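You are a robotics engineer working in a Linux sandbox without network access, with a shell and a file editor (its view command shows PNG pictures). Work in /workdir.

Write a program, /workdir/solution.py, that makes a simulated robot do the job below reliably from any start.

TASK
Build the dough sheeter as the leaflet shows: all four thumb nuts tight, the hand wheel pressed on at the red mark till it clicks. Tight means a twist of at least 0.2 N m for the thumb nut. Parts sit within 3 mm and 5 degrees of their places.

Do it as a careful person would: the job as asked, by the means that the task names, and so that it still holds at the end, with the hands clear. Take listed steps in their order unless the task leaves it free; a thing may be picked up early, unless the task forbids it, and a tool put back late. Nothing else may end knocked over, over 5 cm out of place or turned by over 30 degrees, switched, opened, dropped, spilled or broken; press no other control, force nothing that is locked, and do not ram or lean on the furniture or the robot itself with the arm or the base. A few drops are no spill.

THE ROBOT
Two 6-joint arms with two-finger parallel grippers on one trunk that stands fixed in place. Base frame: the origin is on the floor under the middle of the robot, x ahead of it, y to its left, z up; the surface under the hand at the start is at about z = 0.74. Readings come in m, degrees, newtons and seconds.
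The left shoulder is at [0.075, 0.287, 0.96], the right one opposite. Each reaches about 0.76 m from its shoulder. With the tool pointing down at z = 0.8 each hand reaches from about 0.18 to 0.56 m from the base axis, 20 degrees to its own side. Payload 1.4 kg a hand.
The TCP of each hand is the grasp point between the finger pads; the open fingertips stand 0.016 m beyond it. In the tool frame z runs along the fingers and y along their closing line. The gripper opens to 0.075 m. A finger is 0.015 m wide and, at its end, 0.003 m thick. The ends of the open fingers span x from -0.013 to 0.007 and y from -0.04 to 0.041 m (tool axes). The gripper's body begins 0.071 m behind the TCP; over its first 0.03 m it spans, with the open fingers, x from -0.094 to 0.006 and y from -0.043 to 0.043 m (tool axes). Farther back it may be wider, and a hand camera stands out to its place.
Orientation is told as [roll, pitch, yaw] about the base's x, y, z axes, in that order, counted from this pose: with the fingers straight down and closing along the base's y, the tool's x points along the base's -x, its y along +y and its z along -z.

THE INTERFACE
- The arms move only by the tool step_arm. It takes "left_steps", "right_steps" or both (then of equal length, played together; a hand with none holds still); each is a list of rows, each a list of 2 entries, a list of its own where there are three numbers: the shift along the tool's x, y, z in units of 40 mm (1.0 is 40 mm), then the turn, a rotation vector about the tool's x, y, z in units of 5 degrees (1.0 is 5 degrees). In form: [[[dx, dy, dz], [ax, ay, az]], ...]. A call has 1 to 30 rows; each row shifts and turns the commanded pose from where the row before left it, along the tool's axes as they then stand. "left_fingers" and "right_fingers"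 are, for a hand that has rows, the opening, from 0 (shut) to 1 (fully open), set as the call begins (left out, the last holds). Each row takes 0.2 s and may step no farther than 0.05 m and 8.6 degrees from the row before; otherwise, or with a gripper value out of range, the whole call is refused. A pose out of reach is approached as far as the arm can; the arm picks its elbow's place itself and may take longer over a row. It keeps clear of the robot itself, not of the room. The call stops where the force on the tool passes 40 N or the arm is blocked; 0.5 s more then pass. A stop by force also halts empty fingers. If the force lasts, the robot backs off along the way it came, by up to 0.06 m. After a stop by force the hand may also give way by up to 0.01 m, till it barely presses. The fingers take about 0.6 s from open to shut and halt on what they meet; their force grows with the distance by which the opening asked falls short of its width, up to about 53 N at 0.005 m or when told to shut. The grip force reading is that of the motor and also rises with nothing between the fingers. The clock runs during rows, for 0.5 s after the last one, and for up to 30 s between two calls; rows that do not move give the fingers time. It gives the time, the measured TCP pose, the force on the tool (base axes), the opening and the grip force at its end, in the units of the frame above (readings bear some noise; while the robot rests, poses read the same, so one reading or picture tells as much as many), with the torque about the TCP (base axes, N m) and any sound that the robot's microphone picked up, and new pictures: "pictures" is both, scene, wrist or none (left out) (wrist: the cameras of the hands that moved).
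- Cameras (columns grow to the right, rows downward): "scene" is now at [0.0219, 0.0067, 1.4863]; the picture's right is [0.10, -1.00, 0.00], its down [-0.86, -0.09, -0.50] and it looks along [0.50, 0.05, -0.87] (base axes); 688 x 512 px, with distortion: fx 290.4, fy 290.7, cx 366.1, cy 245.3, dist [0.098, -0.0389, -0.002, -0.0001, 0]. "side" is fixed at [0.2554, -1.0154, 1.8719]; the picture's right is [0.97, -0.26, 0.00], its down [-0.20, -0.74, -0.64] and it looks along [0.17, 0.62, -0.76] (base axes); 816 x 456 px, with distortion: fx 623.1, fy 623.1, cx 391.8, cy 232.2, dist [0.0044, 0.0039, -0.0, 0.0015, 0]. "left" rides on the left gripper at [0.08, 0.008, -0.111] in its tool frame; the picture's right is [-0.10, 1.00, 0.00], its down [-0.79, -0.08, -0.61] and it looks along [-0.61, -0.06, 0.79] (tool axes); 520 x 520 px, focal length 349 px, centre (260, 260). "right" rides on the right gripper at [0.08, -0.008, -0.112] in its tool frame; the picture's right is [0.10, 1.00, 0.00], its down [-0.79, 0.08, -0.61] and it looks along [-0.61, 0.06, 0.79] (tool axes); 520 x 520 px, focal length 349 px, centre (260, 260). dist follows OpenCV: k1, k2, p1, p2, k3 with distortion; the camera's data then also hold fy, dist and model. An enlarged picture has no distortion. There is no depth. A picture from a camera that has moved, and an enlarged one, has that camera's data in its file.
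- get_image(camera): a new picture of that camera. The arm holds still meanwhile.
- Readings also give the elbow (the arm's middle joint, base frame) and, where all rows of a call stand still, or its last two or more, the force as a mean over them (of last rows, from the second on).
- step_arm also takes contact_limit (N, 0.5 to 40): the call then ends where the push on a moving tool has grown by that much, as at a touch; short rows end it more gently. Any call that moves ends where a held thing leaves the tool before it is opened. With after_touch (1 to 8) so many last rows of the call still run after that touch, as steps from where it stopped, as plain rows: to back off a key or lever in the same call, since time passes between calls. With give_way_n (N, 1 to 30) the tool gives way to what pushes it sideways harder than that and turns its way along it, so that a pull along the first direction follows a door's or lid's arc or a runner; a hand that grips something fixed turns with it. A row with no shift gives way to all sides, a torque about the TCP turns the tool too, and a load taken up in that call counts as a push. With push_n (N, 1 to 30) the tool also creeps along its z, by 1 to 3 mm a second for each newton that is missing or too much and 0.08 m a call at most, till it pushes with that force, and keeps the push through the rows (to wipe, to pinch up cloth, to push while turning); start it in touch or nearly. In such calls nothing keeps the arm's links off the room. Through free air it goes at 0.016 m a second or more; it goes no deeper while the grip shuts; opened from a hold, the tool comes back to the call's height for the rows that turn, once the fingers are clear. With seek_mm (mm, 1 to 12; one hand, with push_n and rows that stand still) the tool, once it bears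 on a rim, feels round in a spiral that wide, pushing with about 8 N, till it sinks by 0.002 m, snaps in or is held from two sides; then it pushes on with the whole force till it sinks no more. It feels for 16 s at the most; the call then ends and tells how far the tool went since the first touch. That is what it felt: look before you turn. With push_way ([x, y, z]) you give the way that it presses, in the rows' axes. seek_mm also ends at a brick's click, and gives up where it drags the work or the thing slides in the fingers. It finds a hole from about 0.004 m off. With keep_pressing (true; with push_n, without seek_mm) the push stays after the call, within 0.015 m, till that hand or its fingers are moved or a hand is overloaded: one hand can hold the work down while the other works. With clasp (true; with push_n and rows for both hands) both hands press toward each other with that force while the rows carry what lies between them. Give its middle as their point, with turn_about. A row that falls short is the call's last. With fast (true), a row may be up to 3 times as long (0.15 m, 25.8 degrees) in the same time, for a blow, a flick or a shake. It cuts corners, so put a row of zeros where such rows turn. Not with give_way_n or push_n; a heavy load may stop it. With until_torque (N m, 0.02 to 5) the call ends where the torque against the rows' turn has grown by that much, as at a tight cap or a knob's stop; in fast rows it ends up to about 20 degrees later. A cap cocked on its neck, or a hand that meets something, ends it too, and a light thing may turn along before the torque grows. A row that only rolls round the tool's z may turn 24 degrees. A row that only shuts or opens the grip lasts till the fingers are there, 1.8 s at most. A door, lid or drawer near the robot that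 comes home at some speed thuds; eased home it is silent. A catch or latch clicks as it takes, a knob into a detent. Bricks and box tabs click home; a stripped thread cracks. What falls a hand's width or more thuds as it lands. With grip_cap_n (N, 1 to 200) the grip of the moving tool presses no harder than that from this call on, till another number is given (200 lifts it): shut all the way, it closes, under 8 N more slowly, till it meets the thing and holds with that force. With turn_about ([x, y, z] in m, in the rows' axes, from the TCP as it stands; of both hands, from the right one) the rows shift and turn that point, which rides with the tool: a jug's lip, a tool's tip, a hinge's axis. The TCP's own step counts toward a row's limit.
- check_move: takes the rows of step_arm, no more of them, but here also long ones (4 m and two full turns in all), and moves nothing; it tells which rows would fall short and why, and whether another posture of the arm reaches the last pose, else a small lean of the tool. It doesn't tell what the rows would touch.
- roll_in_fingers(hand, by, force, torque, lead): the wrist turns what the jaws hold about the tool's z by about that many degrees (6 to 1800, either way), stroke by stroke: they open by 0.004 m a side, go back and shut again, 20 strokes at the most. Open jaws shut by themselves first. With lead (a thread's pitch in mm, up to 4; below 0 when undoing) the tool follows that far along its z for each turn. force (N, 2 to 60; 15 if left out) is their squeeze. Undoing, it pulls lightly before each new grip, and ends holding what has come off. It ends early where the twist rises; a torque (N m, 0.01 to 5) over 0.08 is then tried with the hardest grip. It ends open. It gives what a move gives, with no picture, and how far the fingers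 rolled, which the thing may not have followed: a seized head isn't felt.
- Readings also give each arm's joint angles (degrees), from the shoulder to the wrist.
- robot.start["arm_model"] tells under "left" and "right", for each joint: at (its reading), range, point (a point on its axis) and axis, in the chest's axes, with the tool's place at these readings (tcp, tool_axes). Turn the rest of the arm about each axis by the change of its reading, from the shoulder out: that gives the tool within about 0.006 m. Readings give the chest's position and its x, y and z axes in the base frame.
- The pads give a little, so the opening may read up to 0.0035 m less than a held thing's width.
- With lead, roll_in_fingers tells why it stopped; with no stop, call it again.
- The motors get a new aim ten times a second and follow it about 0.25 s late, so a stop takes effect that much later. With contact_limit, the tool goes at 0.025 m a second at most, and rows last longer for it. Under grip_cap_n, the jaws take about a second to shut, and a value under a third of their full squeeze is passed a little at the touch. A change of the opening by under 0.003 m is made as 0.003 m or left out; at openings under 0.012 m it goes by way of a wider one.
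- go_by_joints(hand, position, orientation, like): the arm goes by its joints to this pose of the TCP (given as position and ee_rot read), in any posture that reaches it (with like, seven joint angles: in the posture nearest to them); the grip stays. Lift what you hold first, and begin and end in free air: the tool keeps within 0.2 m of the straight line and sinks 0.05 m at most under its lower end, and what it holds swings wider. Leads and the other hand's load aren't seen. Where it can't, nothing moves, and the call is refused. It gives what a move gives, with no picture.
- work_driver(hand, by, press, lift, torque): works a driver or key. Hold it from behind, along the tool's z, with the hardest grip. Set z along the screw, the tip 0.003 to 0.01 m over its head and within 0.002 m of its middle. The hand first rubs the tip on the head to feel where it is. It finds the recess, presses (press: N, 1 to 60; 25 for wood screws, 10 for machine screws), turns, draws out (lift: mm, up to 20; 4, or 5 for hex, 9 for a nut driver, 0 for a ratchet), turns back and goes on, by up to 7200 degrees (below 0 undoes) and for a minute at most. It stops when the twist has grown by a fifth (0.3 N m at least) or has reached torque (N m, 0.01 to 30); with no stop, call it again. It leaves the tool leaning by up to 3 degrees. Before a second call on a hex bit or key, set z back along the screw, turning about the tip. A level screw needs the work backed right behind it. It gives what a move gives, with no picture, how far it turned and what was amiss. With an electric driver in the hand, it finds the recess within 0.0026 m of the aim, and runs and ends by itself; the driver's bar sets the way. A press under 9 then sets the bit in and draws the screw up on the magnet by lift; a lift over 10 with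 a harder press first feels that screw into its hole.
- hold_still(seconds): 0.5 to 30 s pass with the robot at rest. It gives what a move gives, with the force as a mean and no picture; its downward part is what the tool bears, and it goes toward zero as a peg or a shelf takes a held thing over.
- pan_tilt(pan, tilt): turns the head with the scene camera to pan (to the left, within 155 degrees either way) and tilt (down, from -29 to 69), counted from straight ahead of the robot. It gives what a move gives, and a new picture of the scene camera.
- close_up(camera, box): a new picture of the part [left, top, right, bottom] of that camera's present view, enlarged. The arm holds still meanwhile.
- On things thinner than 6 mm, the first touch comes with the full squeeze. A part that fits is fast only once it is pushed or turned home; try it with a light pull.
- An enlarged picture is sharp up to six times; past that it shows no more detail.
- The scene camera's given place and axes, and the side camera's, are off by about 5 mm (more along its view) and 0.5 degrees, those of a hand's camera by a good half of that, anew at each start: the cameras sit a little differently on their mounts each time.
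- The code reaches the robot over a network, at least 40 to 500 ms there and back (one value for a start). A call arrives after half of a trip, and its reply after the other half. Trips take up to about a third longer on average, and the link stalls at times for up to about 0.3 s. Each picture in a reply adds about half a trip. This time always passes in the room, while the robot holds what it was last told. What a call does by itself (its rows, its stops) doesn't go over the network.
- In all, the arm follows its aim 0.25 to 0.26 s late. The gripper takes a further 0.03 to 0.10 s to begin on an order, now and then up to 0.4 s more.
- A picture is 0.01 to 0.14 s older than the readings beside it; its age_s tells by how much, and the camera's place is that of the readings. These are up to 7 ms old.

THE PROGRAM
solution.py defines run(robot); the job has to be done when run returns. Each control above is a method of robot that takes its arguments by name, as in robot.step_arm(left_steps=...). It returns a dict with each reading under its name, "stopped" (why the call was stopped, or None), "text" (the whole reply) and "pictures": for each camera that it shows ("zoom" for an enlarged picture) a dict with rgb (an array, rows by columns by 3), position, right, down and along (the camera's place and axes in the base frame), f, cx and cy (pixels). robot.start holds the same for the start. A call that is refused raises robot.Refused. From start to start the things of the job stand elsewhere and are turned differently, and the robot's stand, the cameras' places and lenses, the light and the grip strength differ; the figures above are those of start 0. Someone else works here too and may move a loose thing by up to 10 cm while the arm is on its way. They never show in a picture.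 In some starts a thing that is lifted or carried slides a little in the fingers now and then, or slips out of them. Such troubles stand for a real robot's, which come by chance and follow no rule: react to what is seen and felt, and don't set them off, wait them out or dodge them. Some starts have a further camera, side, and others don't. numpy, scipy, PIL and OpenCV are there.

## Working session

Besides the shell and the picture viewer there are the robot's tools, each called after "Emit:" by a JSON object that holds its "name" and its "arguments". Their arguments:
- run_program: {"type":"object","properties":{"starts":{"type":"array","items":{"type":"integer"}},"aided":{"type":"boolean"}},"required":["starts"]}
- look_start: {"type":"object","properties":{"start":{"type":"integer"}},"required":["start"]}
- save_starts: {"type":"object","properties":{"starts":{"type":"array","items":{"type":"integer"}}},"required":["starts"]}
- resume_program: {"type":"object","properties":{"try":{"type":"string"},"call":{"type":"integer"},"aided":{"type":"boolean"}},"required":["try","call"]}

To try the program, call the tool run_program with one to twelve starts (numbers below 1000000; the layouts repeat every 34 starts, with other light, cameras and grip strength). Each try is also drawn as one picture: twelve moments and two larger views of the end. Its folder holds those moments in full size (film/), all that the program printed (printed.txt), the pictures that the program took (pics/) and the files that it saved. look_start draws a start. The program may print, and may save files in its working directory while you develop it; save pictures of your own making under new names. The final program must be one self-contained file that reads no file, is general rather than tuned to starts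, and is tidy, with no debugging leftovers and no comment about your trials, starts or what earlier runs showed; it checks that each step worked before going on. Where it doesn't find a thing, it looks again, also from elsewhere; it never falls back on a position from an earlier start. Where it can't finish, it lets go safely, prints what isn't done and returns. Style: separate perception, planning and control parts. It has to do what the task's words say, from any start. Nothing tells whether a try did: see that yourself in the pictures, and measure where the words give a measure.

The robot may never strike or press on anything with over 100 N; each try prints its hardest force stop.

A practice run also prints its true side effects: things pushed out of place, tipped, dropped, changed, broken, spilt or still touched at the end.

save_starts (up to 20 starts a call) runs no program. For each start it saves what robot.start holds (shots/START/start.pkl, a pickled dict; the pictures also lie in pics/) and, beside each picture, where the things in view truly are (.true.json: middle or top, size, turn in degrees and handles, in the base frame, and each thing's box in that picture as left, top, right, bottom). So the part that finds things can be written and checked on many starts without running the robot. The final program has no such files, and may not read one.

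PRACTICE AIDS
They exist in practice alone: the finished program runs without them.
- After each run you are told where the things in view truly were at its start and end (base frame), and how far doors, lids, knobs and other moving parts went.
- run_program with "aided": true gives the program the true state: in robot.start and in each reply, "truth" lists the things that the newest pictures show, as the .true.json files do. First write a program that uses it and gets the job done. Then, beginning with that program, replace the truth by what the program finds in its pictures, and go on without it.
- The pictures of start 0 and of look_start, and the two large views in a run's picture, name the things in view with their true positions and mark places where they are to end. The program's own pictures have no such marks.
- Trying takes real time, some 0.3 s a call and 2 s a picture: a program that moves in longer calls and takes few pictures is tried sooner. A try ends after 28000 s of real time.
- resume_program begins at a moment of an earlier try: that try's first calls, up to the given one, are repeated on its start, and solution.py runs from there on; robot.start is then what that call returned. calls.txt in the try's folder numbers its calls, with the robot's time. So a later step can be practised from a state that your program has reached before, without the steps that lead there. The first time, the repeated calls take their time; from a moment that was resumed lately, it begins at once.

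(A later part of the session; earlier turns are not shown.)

View /tmp/b.png

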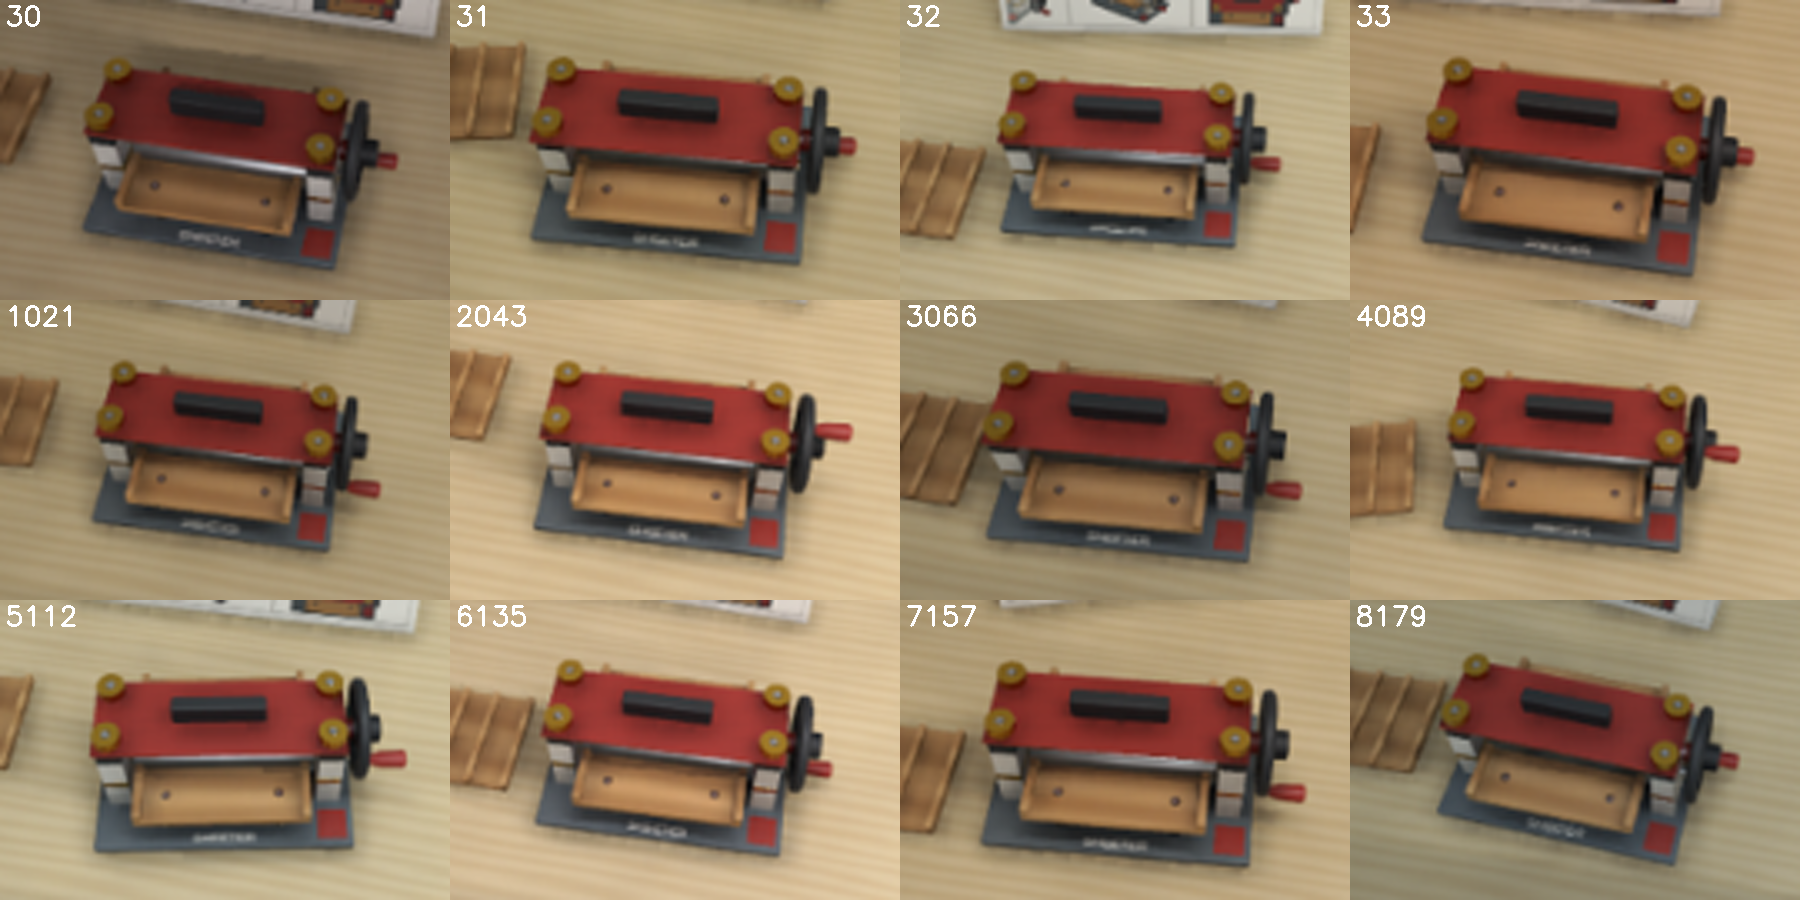

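View /tmp/a.png

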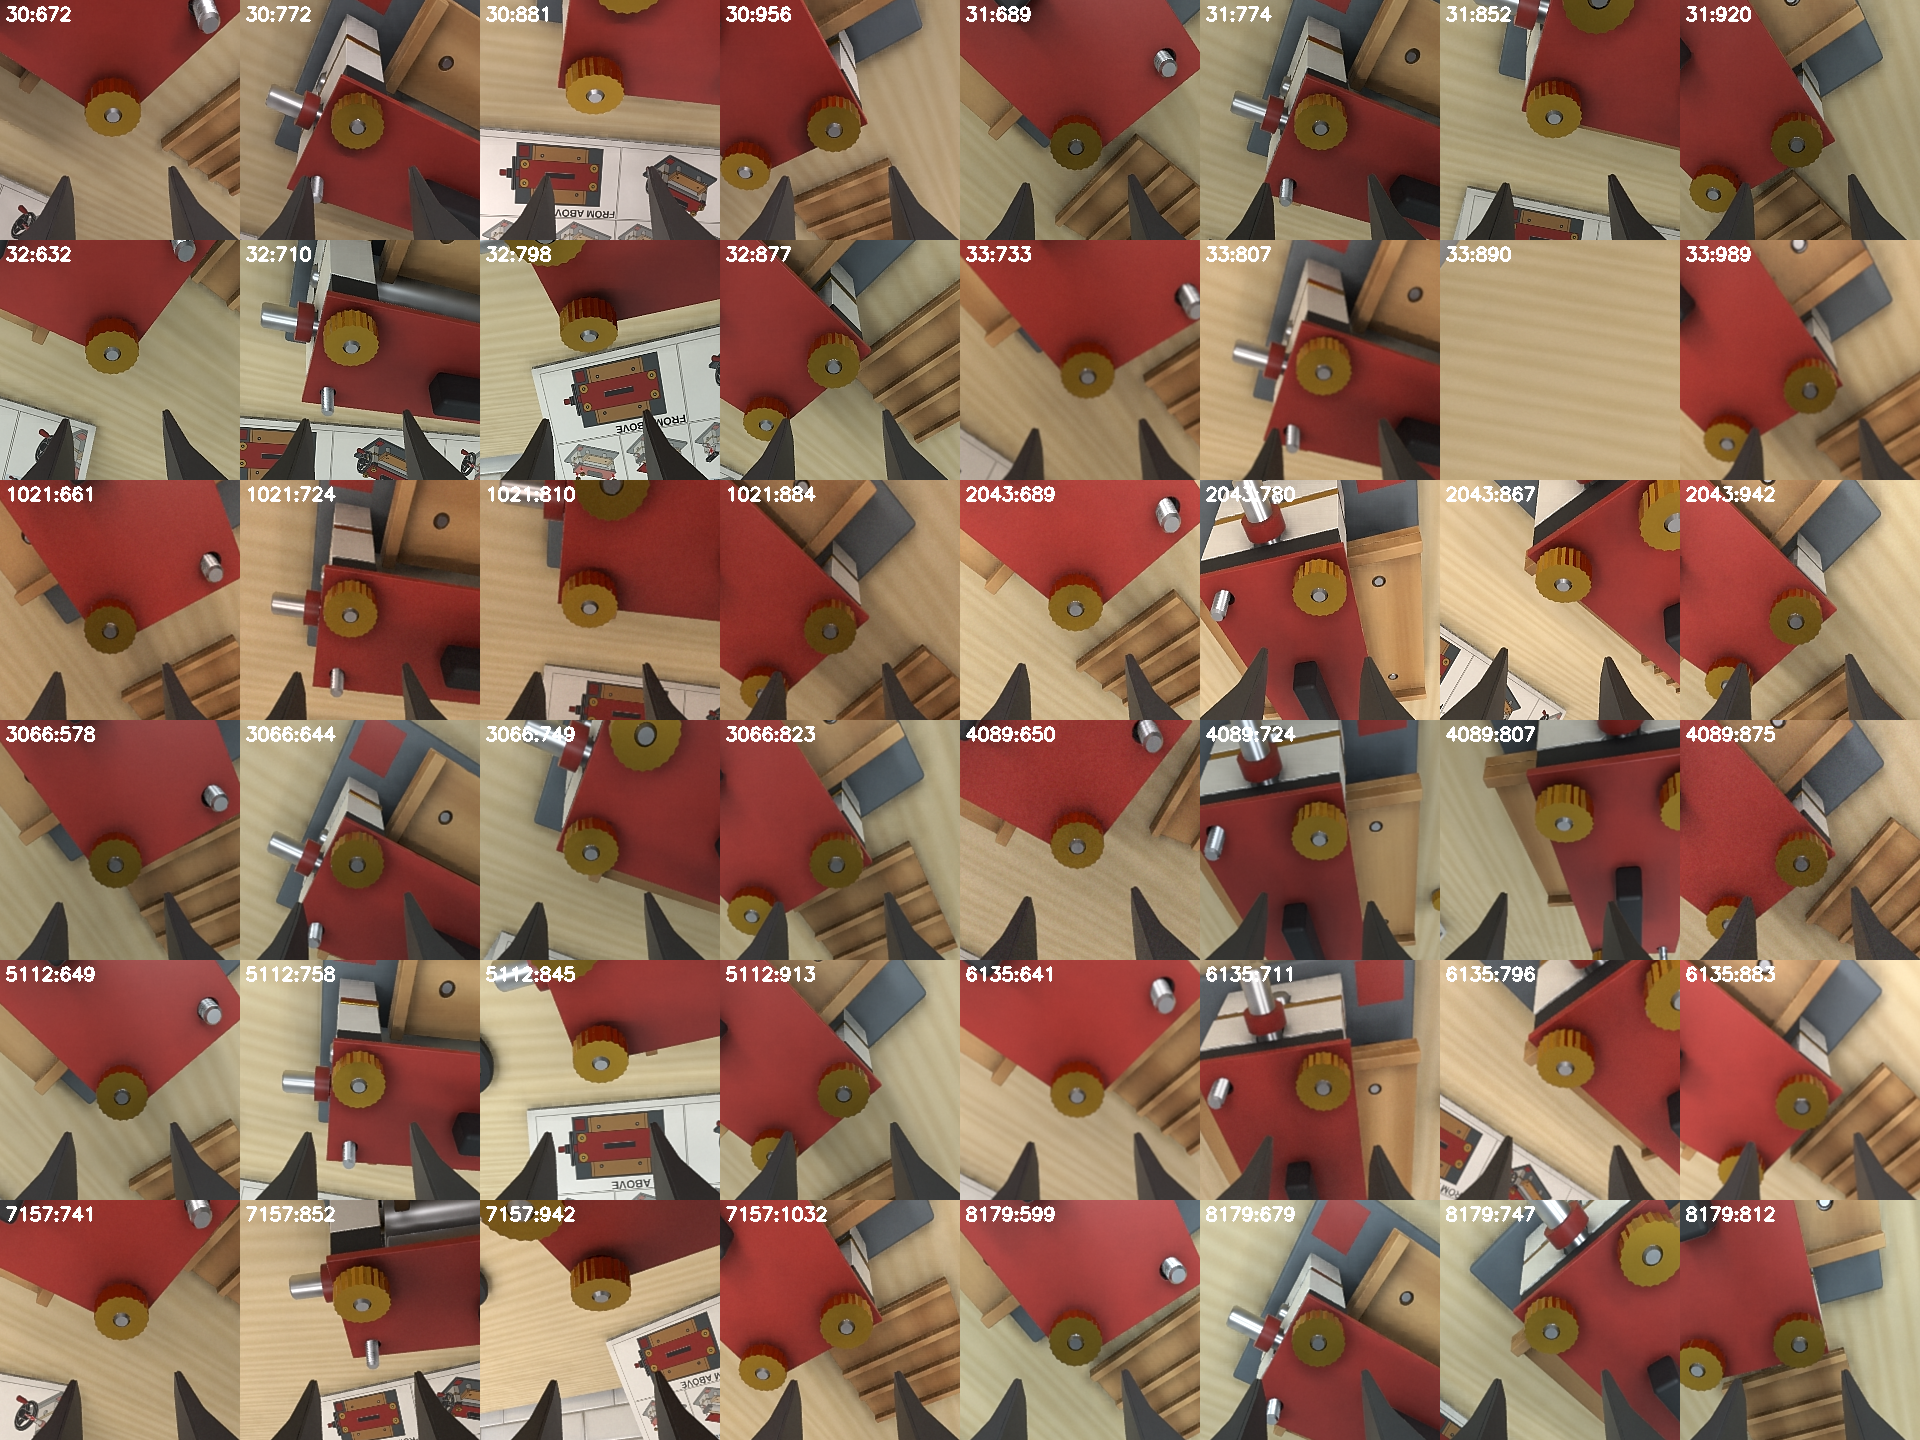

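```bash
cd /workdir; ls runs/045_start33/pics/*.png | xargs -n1 basename | sort -n | awk -F_ '$1>90 && $1<380' | tr '\n' ' '; sed -n '/^class Workshop/,$p' src/i_job.py
```

```text
091_left.png 097_left.png 100_left.png 101_zoom.png 103_left.png 104_zoom.png 108_left.png 109_zoom.png 112_left.png 113_zoom.png 117_left.png 118_zoom.png 121_left.png 122_zoom.png 123_left.png 125_zoom.png 126_left.png 127_zoom.png 128_left.png 129_zoom.png 130_left.png 131_zoom.png 133_left.png 134_zoom.png 147_left.png 152_right.png 154_right.png 157_right.png 159_right.png 161_right.png 168_right.png 172_right.png 173_zoom.png 175_right.png 176_zoom.png 180_right.png 181_zoom.png 185_right.png 186_zoom.png 192_right.png 193_zoom.png 196_right.png 202_left.png 204_left.png 208_zoom.png 209_zoom.png 210_zoom.png 211_zoom.png 212_zoom.png 213_zoom.png 214_zoom.png 215_zoom.png 218_left.png 221_left.png 223_left.png 226_zoom.png 227_zoom.png 228_zoom.png 229_zoom.png 230_zoom.png 231_zoom.png 232_zoom.png 233_zoom.png 236_left.png 239_left.png 241_left.png 244_zoom.png 245_zoom.png 246_zoom.png 247_zoom.png 248_zoom.png 249_zoom.png 250_zoom.png 251_zoom.png 254_left.png 256_left.png 259_left.png 262_zoom.png 263_zoom.png 264_zoom.png 265_zoom.png 266_zoom.png 267_zoom.png 268_zoom.png 269_zoom.png 272_left.png 274_left.png 277_left.png 280_zoom.png 281_zoom.png 282_zoom.png 283_zoom.png 284_zoom.png 285_zoom.png 286_zoom.png 287_zoom.png 290_left.png 292_left.png 294_left.png 298_zoom.png 299_zoom.png 300_zoom.png 301_zoom.png 302_zoom.png 303_zoom.png 304_zoom.png 305_zoom.png 307_left.png 310_left.png 312_left.png 315_zoom.png 316_zoom.png 317_zoom.png 318_zoom.png 319_zoom.png 320_zoom.png 321_zoom.png 322_zoom.png 325_left.png 327_left.png 329_left.png 336_left.png 338_left.png 340_left.png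 345_left.png 347_left.png 351_left.png 355_left.png 356_zoom.png 360_left.png 361_zoom.png 363_left.png 364_zoom.png 367_left.png 371_right.png 373_right.png class Workshop:
    """The arms and what is known of the table, with the moves that all steps have in common."""

    def __init__(self, robot):
        self.link = Link(robot)
        self.arms = {hand: Arm(self.link, hand) for hand in SIDE}
        self.models = {hand: arm.model for hand, arm in self.arms.items()}
        self.head, self.world, self.busy = HeadEye(), World(None), None

    def planner(self, part):
        return Planner(self.world, self.models, part)

    def travel(self, arm, joints, opening=None):
        load = carry(arm.grip, arm.part.shape.sparse_skin) if arm.part else None
        terrain = Terrain(self.world.standing())
        sunk = terrain.hand_lifts(arm.model, arm.joints[None], arm.opening, load)[0, 2]
        if sunk > 0:
            self.lift(arm, sunk + np.array([15, 8, 2]) * MM)
        *low, start = low_way(arm.model, terrain, arm.joints, joints, arm.opening, load) if arm.part else [arm.joints]
        route = plan_route(arm.model, terrain, start, joints, max(arm.opening, opening or 0), load)
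        if route is None:
            raise Setback('there is no clear way for the arm')
        stopped = arm.swing(low + route, 0.6 if arm.part else 0.9, opening=opening)
        if stopped:
            raise Setback(stopped)

    def is_parked(self, arm):
        return np.abs(arm.joints - parking_joints(arm.hand)).max() < 10 * DEG

    def park(self, arm):
        if not self.is_parked(arm):
            self.travel(arm, parking_joints(arm.hand))

    def clear_view(self):
        """Takes the arms from where they start to the sides, high over a table that has not been seen yet."""
        for arm in self.arms.values():
            raised = np.minimum(arm.joints + np.array([0, -12, 0, 12, 0, 0]) * DEG, JOINT_HIGH - 3 * DEG)
            arm.swing([arm.joints, raised, parking_joints(arm.hand)])

    def head_view(self, point, half):
        picture = self.link.call('close_up', camera='scene', box=self.head.box(point, half))['pictures']['zoom']
        return self.head.view(picture, [(hand, arm.model.chain(arm.joints), arm.opening) for hand, arm in self.arms.items()])

    def survey(self, seat=None):
        """Looks over the whole table with the head and brings the world up to date; seat is the one that is being filled."""
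        for arm in self.arms.values():
            self.park(arm)
        if self.head.whole is None:
            self.head.whole = View(self.link.call('pan_tilt', pan=HEAD_PAN, tilt=HEAD_TILT)['pictures']['scene'])
        survey = Survey([self.head_view((x, y, TABLE_Z), 0.3) for x, y in SURVEY_SPOTS], self.world.outline)
        first = not self.world.of_kind('base')
        motion = take_stock(self.world, survey, HeadEye.FIRST_DOUBT if first else HeadEye.DOUBT)
        if first:
            self.head.correct(motion)
        for view in survey.views:
            view.pose = inverse(motion) @ view.pose
        for part in sorted(self.world.lost(), key=lambda part: not (seat and part.kind == seat.kind)):
            self.hunt(part, survey, seat if seat and part.kind == seat.kind else None)

    def glance(self, point, height, eyes):
        """A survey of the surroundings of a point through a hand's camera, or None where no hand gets there."""
        glance = plan_glance(self.world, self.arms, point, height, eyes)
        if glance is None:
            return None
        arm = self.use(glance.hand)
        self.travel(arm, glance.joints, FULL_OPENING)
        return Survey([self.look(arm)], self.world.outline)

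    def hunt(self, part, survey, seat):
        """Looks for a lost part in the head's survey and from other places, till two of them agree on how it lies."""
        base, last = self.world.base, carry(part.pose, part.shape.middle)
        hints = [part.pose]
        if seat:
            hints += [shifted(base.pose @ seat.poses[0], share * base.pose[:3, :3] @ seat.entry) for share in np.linspace(0, 1, 12)]
        hunt = Hunt(part.kind, last, [other.body for other in self.world.standing()], hints)
        hunt.look_through(survey)
        spots = [last] * 2 + list(carry(base.pose, HIDING_PLACES))
        height = max(base.at[2] + 0.11, last[2] - 0.01) + 0.06 * (part.kind in LONG_PARTS)
        for spot in spots:
            for point in ([hunt.middle(hunt.lead().pose)] if hunt.lead() else []) + [np.r_[spot[:2], TABLE_Z + 0.02]]:
                seen = self.glance(point, max(height, point[2] + 0.07), [other.eye for other in hunt.surveys])
                if seen:
                    hunt.look_through(seen)
                    break
            if hunt.found():
                break
        if hunt.lead():
            part.come_to_rest(hunt.lead().pose)
        if seat and seated_pose(base, seat, part) is not None:
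            part.pose, part.state = seated_pose(base, seat, part), 'mounted'

    def picture(self, arm):
        reply = self.link.call('get_image', camera=arm.hand)
        return dict(self.link.reading, pictures=reply['pictures'])

    def look(self, arm, focus=None, reading=None, slip=SMALL_SLIP, touching=False):
        """Takes a picture with a hand's camera, and of a long part over the base with the head's too, and learns from it.

        A held part that is touching the assembly is only sought near its last place in the fingers.
        The view that it gives tells how well each part, and the assembly as a whole, was borne out.
        """
        view = arm.eye.view(reading or self.picture(arm))
        arm.eye.hide_hand(view)
        standing, assembly = self.world.standing(), [part.body for part in self.world.assembly()]

        def held():
            return [(arm.part.shape, view.pose @ inverse(arm.eye.mount) @ arm.grip)] if arm.part else []

        def weigh(views):
            view.shares[arm.part], grip = arm.eye.weigh_grip(views, arm.part, arm.grip, assembly, slip, not touching)
            if view.shares[arm.part] > GRIP_SHARE:
                arm.grip = grip

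        if arm.part:
            weigh([view])
        arm.eye.locate(view, standing, held(), focus)
        view.base_share = view.share(assembly, held(), 2.5)
        if focus and focus.state == 'loose' and view.shares.get(focus, 0) < 0.7:
            look_around(view, focus, [part.body for part in self.world.standing(but=focus) if part.kind != 'cradle'])
        if arm.part and arm.part.kind in LONG_PARTS and np.linalg.norm((held()[0][1] - self.world.base.pose)[:2, 3]) < 0.08:
            second = self.head_view(held()[0][1][:3, 3], 0.21)
            if place_camera(second, standing, held(), HeadEye.DOUBT):
                arm.eye.locate_by(view, second, held()[0], assembly)
                weigh([view, second])
                view.base_share = max(view.base_share, second.share(assembly, held(), 2.5))
        return view

    def calibrate(self, arm):
        """Looks at the table from several postures, to learn the errors of the arm and of its camera's mount."""
        side, readings = SIDE[arm.hand], []
        for x, y, z, yaw, tilt in ((0.40, 0.30, 0.96, -10, 8), (0.44, 0.16, 0.96, -70, 15), (0.46, 0.36, 0.94, 55, 20)):
            pose = frame((x, side * y + 0.08 * (side < 0), z), tool_turned(side * yaw * DEG, tilt * DEG))
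            self.travel(arm, arm.model.joints_for(pose)[0], FULL_OPENING)
            readings.append(self.picture(arm))
        arm.eye.calibrate(readings)
        for reading in readings:
            arm.model.travel(np.ones(6))
            self.look(arm, reading=reading)
        arm.calibrated = True

    def use(self, hand):
        """The arm of that side, ready for work, with the other one out of its way."""
        for other in self.arms.values():
            if other.hand != hand:
                self.park(other)
        if not self.arms[hand].calibrated:
            self.calibrate(self.arms[hand])
        self.busy = hand
        return self.arms[hand]

    def hover(self, arm, pose, heights, opening=None):
        """Brings the tool over a pose, at the first of the heights that the arm reaches with some room."""
        q, room = arm.model.joints_for(np.array([shifted(pose, height * UP) for height in heights]))
        self.travel(arm, q[np.argmax(np.minimum(room, 0.3))], opening)

    def lift(self, arm, heights=(0.05, 0.035, 0.025, 0.015), way=UP):
        """Raises the tool by the first of the heights that the arm reaches; at full stretch it also draws it in."""
        inward = unit((arm_root(arm.hand) - arm.pose[:3, 3]) * (1, 1, 0))
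        poses = np.array([shifted(arm.pose, height * way + pull * inward) for pull in (0, 4 * MM, 10 * MM, 25 * MM) for height in heights])
        target = poses[np.argmax(np.minimum(arm.model.joints_for(poses)[1], 0.05))]
        for _ in range(4):
            stopped = arm.glide(target)
            if stopped:
                raise Setback(stopped)
            if arm.pose[2, 3] > target[2, 3] - 8 * MM:
                return

    def come_upon(self, arm, part, place, opening):
        """Brings the tool down to a place in the part's frame, by sight; gives False where the part is not as planned."""
        planned = part.pose
        way = way_out(planned @ place) if opening else UP
        self.hover(arm, shifted(planned @ place, 0.025 * way), (0.045, 0.025, 0.01), opening)
        for height in (0.025, 0.012, 0) if way[2] < 0.99 else (0.016, 0):
            if self.look(arm, part).shares.get(part, 0) < FOUND_SHARE:
                part.state = 'lost'
                raise Setback('the part is not where it was')
            shift, turn = gap_between(planned, part.pose)
            if shift > 6 * MM or turn > 6 * DEG:
                return False
            arm.glide(shifted(part.pose @ place, height * way), 0.3 if height else 0.2)
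        arm.settle(part.pose @ place, 0.7 * MM, 2)
        return True

    def take(self, arm, part, leg):
        """Grips the part as planned; gives False where it has to be planned anew."""
        grasp = inverse(part.pose) @ leg.lying @ leg.grasp.pose
        if not self.come_upon(arm, part, grasp, min(leg.grasp.width + FINGER_GAP, FULL_OPENING)):
            return False
        if gap_between(arm.pose, part.pose @ grasp)[0] > 4 * MM:
            raise Setback('the hand does not get to the part')
        arm.set_opening(0)
        if not -4.5 * MM < arm.opening - leg.grasp.width < 2 * MM:
            raise Setback('the grip closed on something else')
        lying = part.pose @ grasp @ inverse(leg.grasp.pose)
        arm.part, arm.leg, arm.grip, part.state = part, leg._replace(lying=lying), inverse(arm.pose) @ lying, 'held'
        arm.grip[1, 3] = inverse(leg.grasp.pose)[1, 3]
        return True

    def pick_up(self, arm):
        self.lift(arm)
        arm.model.loosen(1.5)
        if self.look(arm, slip=FRESH_SLIP).shares[arm.part] < GRIP_SHARE:
            raise Setback('the part does not sit right in the hand')

    def let_go(self, arm, pose, state, gap=RELEASE_GAP):
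        part, arm.part = arm.part, None
        part.pose, part.state = pose, state
        arm.set_opening(arm.opening + gap + 1.5 * MM)
        arm.model.loosen(1.5)

    def align(self, arm, pose, within=0.6 * MM, tries=4):
        """Brings the held part to a pose in free air, by sight."""
        for k in range(tries):
            view = self.look(arm, slip=FRESH_SLIP if k == 0 else SMALL_SLIP)
            if view.base_share < BASE_SHARE:
                arm.model.loosen(5)
                view = self.look(arm, slip=FRESH_SLIP)
            if view.base_share < BASE_SHARE:
                raise Setback('the base is not where it was')
            if view.shares[arm.part] < GRIP_SHARE:
                raise Setback('the part does not sit right in the hand')
            shift, turn = gap_between(arm.pose @ arm.grip, pose)
            if shift < 1.3 * within and turn < within / 0.06:
                return
            arm.settle(pose @ inverse(arm.grip), within)
            if np.linalg.norm(arm.reads('torque')) > FREE_TORQUE or np.linalg.norm(arm.reads('wrist_force')) > FREE_FORCE:
                raise Setback('the part has caught on something')

    def put_down(self, arm, spot):
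        self.hover(arm, spot @ inverse(arm.grip), (LIFT, 0.025))
        self.look(arm, slip=FRESH_SLIP)
        arm.glide(shifted(spot, 6 * MM * UP) @ inverse(arm.grip), contact_limit=20)
        self.look(arm)
        arm.glide(spot @ inverse(arm.grip), 0.1, contact_limit=15)
        part, pose = arm.part, arm.pose @ arm.grip
        on_table = carry(spot, part.shape.skin)[:, 2].min() < TABLE_Z + 1.5 * MM
        rest = nearest_rest(part.kind, pose)[2] if on_table else nudged(spot, twist_between(spot, pose) * (1, 1, 0, 0, 0, 1))
        topples = gap_between(pose, rest)[1] > 30 * DEG
        self.let_go(arm, rest, 'lost' if topples else 'loose', FINGER_GAP)
        if topples:
            self.lift(arm, (0.085, 0.07, 0.05, 0.03), -unit(arm.pose[:3, 2] * (1, 1, 0.5)))
        self.lift(arm)
        if topples:
            self.survey()

    def lay_aside(self, arm):
        """Lays the held part back where it lay, else on a free spot, else on whatever is under the hand."""
        part = arm.part
        free = Planner(self.world, self.models, part, grasps=[arm.leg.grasp]).resting_place(arm.hand)
        for spot in [arm.leg.lying] * (not part.askew) + [free] * (free is not None):
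            try:
                self.lift(arm)
                return self.put_down(arm, spot)
            except Setback:
                if arm.part is None:
                    raise
        height = carry(arm.pose @ arm.grip, part.shape.sparse_skin)[:, 2].min() - TABLE_Z
        try:
            arm.glide(shifted(arm.pose, -height * UP), 0.15, contact_limit=10)
        finally:
            if arm.part:
                self.let_go(arm, arm.pose @ arm.grip, 'lost', FINGER_GAP)
        self.lift(arm)

    def drag(self, part, pull):
        """Draws a part over the table with the shut fingers."""
        arm, planned = self.use(pull.hand), part.pose
        if not self.come_upon(arm, part, inverse(part.pose) @ shifted(pull.start, 2 * MM * UP), 0):
            return
        steps = [1.3 * MM] * 12 + [4 * MM] * int(round(np.linalg.norm(pull.way) / (4 * MM)) - 3)
        stopped = arm.nudge(np.zeros((8, 3)), pull.press) or arm.nudge(np.outer(steps, unit(pull.way)), pull.press)
        part.pose = part.pose @ inverse(planned) @ pull.goal
        self.lift(arm)
        arm.model.loosen(3)
        if stopped or part.askew or self.look(arm, part).shares.get(part, 0) < FOUND_SHARE:
            part.state = 'lost'
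            self.survey()
```

```bash
cd /workdir; python3 - <<'E'
import cv2,numpy as np
d='runs/045_start33/pics/'
names=['202_left','204_left','209_zoom','218_left','221_left','223_left','236_left','239_left','241_left','254_left','256_left','259_left','272_left','274_left','277_left','290_left','292_left','294_left','307_left','310_left','312_left','325_left','327_left','329_left']
tiles=[]
for n in names:
    t=cv2.resize(cv2.imread(d+n+'.png'),(320,320)); cv2.putText(t,n,(5,20),0,0.6,(255,255,255),2); tiles.append(t)
cv2.imwrite('/tmp/a.png',np.vstack([np.hstack(tiles[i:i+6]) for i in range(0,len(tiles),6)]))
E
cat src/f_track.py
```

```text
# ======================================================================================
# Perception: keeping track of the hands and the parts
# ======================================================================================

class ArmModel:
    """Where a tool truly is for given readings: a Kalman filter over the arm's errors, fed by the hand camera.

    The errors are: joint offsets (6), joint play (6), shift (3) and tilt (2) of the arm's root, twist of the tool (6),
    and the shortfall of the nearly straight arm (1).
    """

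    PLAY = np.array([0.002, 0.002, 0.002, 0.003, 0.003, 0.005])
    SIZES = np.r_[[0.022] * 6, PLAY, 0.012, 0.012, 0.006, [0.013] * 2, [0.0005] * 3, [0.003] * 3, 0.003]

    def __init__(self, hand):
        self.hand = hand
        self.errors, self.covariance = np.zeros(len(self.SIZES)), np.diag(self.SIZES ** 2)

    @property
    def offsets(self):
        return self.errors[:6] + self.errors[6:12]

    @property
    def root(self):
        at = frame(arm_root(self.hand))
        return at @ twist_pose(np.r_[self.errors[12:17], 0]) @ inverse(at)

    def chain(self, q):
        chain, root = arm_chain(self.hand, q + self.offsets, self.errors[23]), self.root
        return Chain(root @ chain.tool @ twist_pose(self.errors[17:23]), carry(root, chain.pivots), chain.axes @ root[:3, :3].T)

    def true_pose(self, q, read):
        return self.chain(q).tool @ inverse(arm_chain(self.hand, q).tool) @ read

    def joints_for(self, poses):
        """Joint readings for true tool poses, and the room that is left there: 0 at a limit, 1 or more at ease."""
        poses = inverse(self.root) @ poses @ inverse(twist_pose(self.errors[17:23]))
        q, stretch = arm_joints(self.hand, poses, self.errors[23])
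        q = q - self.offsets
        angle = np.minimum(np.minimum(q - JOINT_LOW, JOINT_HIGH - q).min(-1), INWARD_SWING + SIDE[self.hand] * q[..., 0])
        bend = (q[..., 2] - STRAIGHTEST_ELBOW) / (25 * DEG) + np.minimum(stretch, 0) / (25 * MM)
        body = body_clearance(arm_chain(self.hand, q).tool) - 4 * MM
        return q, np.minimum.reduce([angle / (15 * DEG), bend, body / (20 * MM)])

    def slopes(self, q, point):
        """How a frame at point that rides with the tool moves with each of the errors."""
        def turning(axes, about):
            return np.hstack([np.cross(axes, point - about), axes])

        chain = self.chain(q)
        joints, tool = turning(chain.axes, chain.pivots), chain.tool[:3, :3].T
        inward = straightness(q[2] + self.offsets[2] - STRAIGHT_ELBOW) * unit(chain.pivots[1] - chain.pivots[3])
        return np.vstack([joints, joints, np.eye(6)[:3], turning(np.eye(3)[:2], chain.pivots[0]),
                          np.hstack([tool, 0 * tool]), turning(tool, chain.tool[:3, 3]), np.r_[inward, 0, 0, 0]]).T

    def doubt(self, q, point):
        slopes = self.slopes(q, point)
        return slopes @ self.covariance @ slopes.T + np.diag(np.r_[[0.2 * MM] * 3, [0.04 * DEG] * 3] ** 2)

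    def travel(self, angles):
        """The play of a joint is forgotten as that joint moves."""
        keep = np.ones(len(self.SIZES))
        keep[6:12] = np.exp(-np.abs(angles) / (25 * DEG) - 0.01)
        self.errors *= keep
        self.covariance = self.covariance * np.outer(keep, keep) + np.diag((1 - keep ** 2) * self.SIZES ** 2)

    def loosen(self, by):
        """Admits that the arm may be bent by that many times its usual play."""
        self.covariance[6:12, 6:12] += np.diag((by * self.PLAY) ** 2)

    def learn(self, q, expected, seen, covariance):
        before = self.doubt(q, expected[:3, 3])
        gain = self.covariance @ self.slopes(q, expected[:3, 3]).T @ np.linalg.inv(before)
        self.errors += gain @ twist_between(expected, seen)
        self.covariance -= gain @ (before - covariance) @ gain.T


class Part:
    def __init__(self, kind, pose):
        self.kind, self.shape, self.pose = kind, SHAPES[kind], pose
        self.state = 'loose'  # or 'held', 'mounted', 'lost'
        self.failures, self.pulls = [], 0

    @property
    def body(self):
        return self.shape, self.pose

    @property
    def at(self):
        return self.pose[:3, 3]

    @property
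    def askew(self):
        """Tells if a loose part lies otherwise than upright on the table or in the cradle."""
        return self.pose[2, 2] < np.cos(2 * DEG) or abs(self.at[2] - TABLE_Z - LOOKS[self.kind].rest * MM) > 2.5 * MM

    def come_to_rest(self, pose):
        """Takes a pose as seen; one that is nearly flat on the table is made quite so."""
        _, pose, level = nearest_rest(self.kind, pose)
        shift, turn = gap_between(pose, level)
        self.pose, self.state = level if shift < 4 * MM and turn < 6 * DEG else pose, 'loose'


class World:
    """All that stands on the table, as last seen."""

    def __init__(self, outline):
        self.outline, self.parts = outline, []

    def add(self, kind, pose):
        self.parts.append(Part(kind, pose))
        return self.parts[-1]

    def of_kind(self, kind, state=None):
        return [part for part in self.parts if part.kind == kind and state in (None, part.state)]

    @property
    def base(self):
        return self.of_kind('base')[0]

    def inland(self, points):
        """How far the points lie inside the table's edge."""
        inward = unit(np.roll(self.outline, 1, 0) - self.outline)[:, ::-1] * (-1, 1)
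        inward *= np.sign(((self.outline.mean(0) - self.outline) * inward).sum(1, keepdims=True))
        return (points[..., :2] @ inward.T - (self.outline * inward).sum(1)).min(-1)

    def standing(self, but=None):
        return [part for part in self.parts if part.state in ('loose', 'mounted') and part is not but]

    def lost(self):
        return [part for part in self.parts if part.state == 'lost']

    def assembly(self):
        return [part for part in self.parts if part.state == 'mounted' or part.kind == 'base']

    def unseen(self):
        """For each kind of which not all parts have been seen yet, how many are wanting."""
        return {kind: count - len(self.of_kind(kind)) for kind, count in KIT.items() if len(self.of_kind(kind)) < count}


def follow_assembly(world, survey):
    """Finds the base again, with all that is mounted on it, if it has been moved."""
    bodies, pivot = [part.body for part in world.assembly()], frame(world.base.at)
    view = survey.best_view(world.base.at)
    best = view.share(bodies, (), 2.5) + 0.12, np.eye(4)
    if best[0] < 0.62:
        twists = twist_grid(*[(0.12, 4 * MM)] * 2, None, None, None, (40 * DEG, 2 * DEG))
        for start in search_twist(view, bodies, (), pivot, twists, 4):
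            motion = fit_edges(survey.views, bodies, (), pivot, (0.1, 0.1, 0, 0, 0, 0.5), start=start).motion
            moved = [(shape, motion @ pose) for shape, pose in bodies]
            share = survey.best_view(carry(motion, world.base.at)).share(moved, (), 2.5)
            best = max(best, (share, motion), key=lambda result: result[0])
    for part in world.assembly():
        part.pose = best[1] @ part.pose


def take_stock(world, survey, doubt):
    """Checks the loose parts against the head camera's pictures and looks for those not seen yet; gives the pictures' error."""
    world.outline, views = survey.outline, survey.views
    if world.of_kind('base'):
        follow_assembly(world, survey)
    for part in world.standing():
        view = survey.best_view(part.at)
        hits, counts = view.agreement([part.body], [other.body for other in world.standing(but=part)], 3)
        if part.state == 'loose' and part.kind in ALIKE and hits[0] < 0.55 * (counts[0] - 10):
            part.state = 'lost'
        else:
            survey.strike_out(*part.body)
    known = world.standing()
    leaflet = None if world.of_kind('leaflet') else survey.find_leaflet()
    if leaflet is not None:
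        world.add('leaflet', leaflet)
    for kind, count in world.unseen().items():
        for pose in survey.find(kind, count, [part.body for part in world.standing() if part.kind != 'cradle']):
            world.add(kind, pose)
    parts = world.standing()
    if not parts:
        return np.eye(4)
    slack = [np.zeros(6) if part in known else (0.01, 0.01, 0.01, 0.03, 0.03, 0.03) if part.kind == 'leaflet'
             else (0.01, 0.01, 0, 0, 0, 0.05) for part in parts]
    fit = fit_edges(views, [part.body for part in parts], (), views[0].pose, doubt, slack, spreads=(3, 2, 1.3))
    for part, pose in zip(parts, fit.poses):
        part.pose = pose
    rollers = world.of_kind('plain', 'loose') + world.of_kind('drive', 'loose')
    if len(rollers) == 2 and not world.of_kind('cradle'):
        world.add('cradle', flat(*np.mean([roller.at[:2] for roller in rollers], 0), yaw_of(rollers[1].pose)))
    return fit.motion


SLACK = {'loose': (0.7 * MM, 0.7 * MM, 0.1 * MM, 0, 0, 0.5 * DEG), 'mounted': (0.3 * MM, 0.3 * MM, 0.2 * MM, 0, 0, 0.2 * DEG)}
FOCUS_SLACK, ASKEW_SLACK = (1.5 * MM, 1.5 * MM, 0.2 * MM, 0, 0, 3 * DEG), (MM, MM, MM, 2 * DEG, 2 * DEG, 2 * DEG)
ROLLER_SLACK = (MM, 0.6 * MM, 0.3 * MM, 0, 0, 0.4 * DEG)
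SMALL_SLIP = (MM, 0.4 * MM, MM, 0.5 * DEG, 1 * DEG, 0.5 * DEG)
FRESH_SLIP = (2 * MM, MM, 2 * MM, 3 * DEG, 4 * DEG, 3 * DEG)
WIDE_SLIP = (6 * MM, MM, 6 * MM, 2 * DEG, 15 * DEG, 2 * DEG)


def slack_of(part, in_focus):
    """How far a part may be off the pose that it is known by."""
    if in_focus:
        return ASKEW_SLACK if part.askew else FOCUS_SLACK
    return np.zeros(6) if part.kind == 'base' else ROLLER_SLACK if part.kind in ROLLERS else SLACK[part.state]


def place_camera(view, parts, others, doubt, focus=None):
    """Corrects a view's pose, known within doubt, by the parts that it shows, and the pose of the part in focus.

    Afterwards view.shares tells how well each of these parts is borne out. Gives the fit, or None where there is none.
    """
    pivot = frame(view.pose[:3, 3])
    counts = np.bincount(view.visible_edges([p.body for p in parts], others, 1500)[2], minlength=len(parts))
    parts = [part for part, count in zip(parts, counts) if count >= 10 and part.kind != 'leaflet']
    if not parts:
        return None
    bodies = [part.body for part in parts]
    slack = [slack_of(part, part is focus) for part in parts]

    def attempt(start, spreads, widen):
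        fit = fit_edges([view], bodies, others, pivot, doubt * widen, slack, start, spreads)
        hits, counts = view.agreement([(shape, fit.motion @ at) for (shape, _), at in zip(bodies, fit.poses)], others)
        return hits.sum() / (counts.sum() + 10), fit, hits / (counts + 2), counts

    blur = np.sqrt(np.trace(doubt[3:, 3:]))
    results = [attempt(None, (4, 2, 1.3), 1)]
    if results[0][0] < 0.7 or blur > 0.9 * DEG:
        results.append(attempt(None, (12, 8, 5, 3, 1.5), 2))
    if blur > 0.9 * DEG or max(result[0] for result in results) < 0.45:
        twists = twist_grid(*[None] * 3, *[(np.clip(3.5 * blur, 3 * DEG, 9 * DEG), 0.9 * DEG)] * 3)
        results += [attempt(start, (8, 8, 5, 3, 1.5), 2) for start in search_twist(view, bodies, others, pivot, twists, 4)]
    share, fit, shares, counts = max(results, key=lambda result: result[0] + 0.03 * (result is results[0]))
    view.shares.update({part: s for part, s, count in zip(parts, shares, counts) if count >= 15})
    if share < 0.45:
        return None
    view.pose = inverse(fit.motion) @ view.pose
    if view.shares.get(focus, 0) > FOUND_SHARE:
        focus.pose = fit.poses[parts.index(focus)]
    return fit


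def look_around(view, part, others):
    """Searches the surroundings of a loose part's expected place for a pose that the view bears out better."""
    expected, pivot = part.pose, frame(part.at)
    turns = None if part.kind == 'nut' and not part.askew else (55 * DEG, 3 * MM / np.linalg.norm(part.shape.high[:2]))
    twists = twist_grid(*[(42 * MM, 3 * MM)] * 2, None, None, None, turns)
    best = view.shares.get(part, 0) + 0.05
    for start in [np.zeros(6)] + search_twist(view, [part.body], others, pivot, twists, 4):
        sizes = (0.03, 0.03, 0, 0, 0, 0.6 * bool(turns)) if start.any() else (3 * MM, 3 * MM, 0, 0, 0, 0.05 * bool(turns))
        pose = fit_edges([view], [(part.shape, expected)], others, pivot, sizes, start=start).motion @ expected
        share = view.share([(part.shape, pose)], others)
        if share > max(best, FOUND_SHARE + 0.1) and not is_taken(pose, others):
            view.shares[part], part.pose, best = share, pose, share + 0.05


class HeadEye:
    """The head camera, whose error on its mount is learnt from the first survey."""

    FIRST_DOUBT = np.diag(np.r_[[5 * MM] * 3, [0.5 * DEG] * 3] ** 2)
    DOUBT = np.diag(np.r_[[MM] * 3, [0.12 * DEG] * 3] ** 2)

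    def __init__(self):
        self.whole, self.error = None, np.eye(4)

    def box(self, point, half):
        """The part of the present picture around a point, as wide as the angle half to either side."""
        half = max(half * self.whole.f, self.whole.size[0] / 12) * self.whole.size / self.whole.size[0]
        middle = np.clip(self.whole.project(point), half, self.whole.size - half)
        return [int(v) for v in np.r_[middle - half, middle + half]]

    def view(self, picture, chains=()):
        """An enlarged picture, blind where the arms are."""
        view = View(picture)
        view.pose = self.whole.given @ self.error @ inverse(self.whole.given) @ view.given
        mask = np.zeros(view.blind.shape, np.uint8)
        for hand, chain, opening in chains:
            points = hand_points(hand, int(opening / MM))
            x, y, z = points.T
            groups = [(z > -0.058) & (y > 0), (z > -0.058) & (y < 0), (z < -0.056) & (x < 0.01), (z < -0.09) & (x > 0.06)]
            lumps = [carry(chain.tool, points[group]) for group in groups]
            lumps += [np.vstack([a + 0.05 * BALL, b + 0.05 * BALL]) for a, b in zip(chain.pivots[1:4], chain.pivots[2:5])]
            for lump in lumps:
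                cv2.fillConvexPoly(mask, cv2.convexHull(np.clip(view.project(lump), -1e4, 1e4).astype(np.int32)), 1)
        view.blind = mask > 0
        return view

    def correct(self, motion):
        self.error = inverse(self.whole.given) @ inverse(motion) @ self.whole.given @ self.error


class HandEye:
    """A hand camera: from its pictures come its own true place, that of the part in the hand and those of the others."""

    def __init__(self, hand, model, start):
        self.hand, self.model = hand, model
        self.told = inverse(read_pose(hand, start)) @ View(start['pictures'][hand]).given
        self.mount = self.told

    def view(self, reading):
        view = View(reading['pictures'][self.hand])
        view.joints, view.opening = read_joints(self.hand, reading), reading[self.hand + '_gripper_width']
        view.pose = self.model.true_pose(view.joints, view.given @ inverse(self.told)) @ self.mount
        return view

    def calibrate(self, readings):
        """Finds how the camera sits on its mount from the outlines of the open fingers."""
        views = [self.view(reading) for reading in readings]
        for view in views:
            view.pose = self.told
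        fingers = [(finger_outlines(views[0].opening), np.eye(4))]
        starts = search_twist(views[0], fingers, (), self.told, twist_grid(*[(5 * MM, MM)] * 2, (9 * MM, 1.5 * MM), *[None] * 3), 2)
        fits = [fit_edges(views, fingers, (), self.told, (0.002, 0.002, 0.004, 0.004, 0.004, 0.004), start=start) for start in starts]
        best = max(fits, key=lambda fit: sum(view.share([(fingers[0][0], fit.motion)]) for view in views))
        self.mount = inverse(best.motion) @ self.told

    def hide_hand(self, view):
        def pixels(points):
            return np.rint(view.pixels(carry(inverse(self.mount), points))).astype(np.int32)

        mask = np.zeros(view.blind.shape, np.uint8)
        edge = pixels(SLIDE_EDGE)
        shapes = [pixels(finger) for finger in both_fingers(FINGER_OUTER[::-1] + FINGER_INNER + FINGER_ROOT, view.opening)]
        for shape in shapes + [np.vstack([edge, edge[::-1] + (0, 400)]).astype(np.int32)]:
            cv2.fillPoly(mask, [shape], 1)
        view.blind = cv2.dilate(mask, np.ones((7, 7))) > 0

    def locate(self, view, parts, others, focus=None):
        """Finds the camera's place among the parts, and with it the place of the part in focus."""
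        expected = view.pose
        placing = place_camera(view, parts, others, self.model.doubt(view.joints, expected[:3, 3]), focus)
        if placing:
            self.model.learn(view.joints, expected, view.pose, placing.covariance)

    def locate_by(self, view, second, body, others):
        """Corrects the camera's place by where a second view shows the part in the hand.

        That view's word on the distance only counts where the hand's camera has not made out the base.
        """
        pivot = frame(body[1][:3, 3])
        self.model.loosen(1.5)
        doubt = self.model.doubt(view.joints, pivot[:3, 3])
        fits = [fit_edges([second], [body], others, pivot, doubt, spreads=spreads) for spreads in ((4, 2, 1.3), (12, 8, 5, 3, 1.5))]
        shares = [second.share([(body[0], fit.motion @ body[1])], others) for fit in fits]
        fit = fits[int(shares[1] > shares[0] + 0.03)]
        if max(shares) > FOUND_SHARE:
            seen, ray = fit.motion @ pivot, unit((pivot - second.pose)[:3, 3])
            seen = shifted(seen, ((pivot - seen)[:3, 3] @ ray) * ray * (view.base_share > FOUND_SHARE))
            self.model.learn(view.joints, pivot, seen, fit.covariance)
            view.pose = seen @ inverse(pivot) @ view.pose

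    def weigh_grip(self, views, part, grip, others, slip, search):
        """How well the pictures bear out a held part, and its pose in the tool's frame, which may be off grip by slip."""
        tool = views[0].pose @ inverse(self.mount)
        bodies, pivot = [(part.shape, tool @ grip)], tool @ frame((0, 0, 6 * MM))

        def attempt(start, sizes):
            doubt = np.diag(np.square(sizes))
            if part.kind == 'nut':  # too small to show its distance; it can only have slid up or down
                slide = sizes[2] * tool[2, :3] * (1, 0, 1)
                doubt[:3, :3] = doubt[:3, :3] * (0.04, 1, 0.04) + np.outer(slide, slide)
            pose = fit_edges(views, bodies, others, pivot, doubt, start=start, spreads=(4, 2, 1.3)).motion @ tool @ grip
            hits, counts = np.sum([view.agreement([(part.shape, pose)], others) for view in views], 0).ravel()
            return hits / (counts + 5), inverse(tool) @ pose

        results = [attempt(None, slip)]
        if search and results[0][0] < 0.68:
            twists = twist_grid((9 * MM, 1.5 * MM), None, (9 * MM, 1.5 * MM), None, (21 * DEG, 1.5 * DEG), None)
            for start in search_twist(views[0], bodies, others, pivot, twists, 2):
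                share, found = attempt(start, WIDE_SLIP)
                results.append((share - 0.06, found))
        return max(results, key=lambda result: result[0])
```

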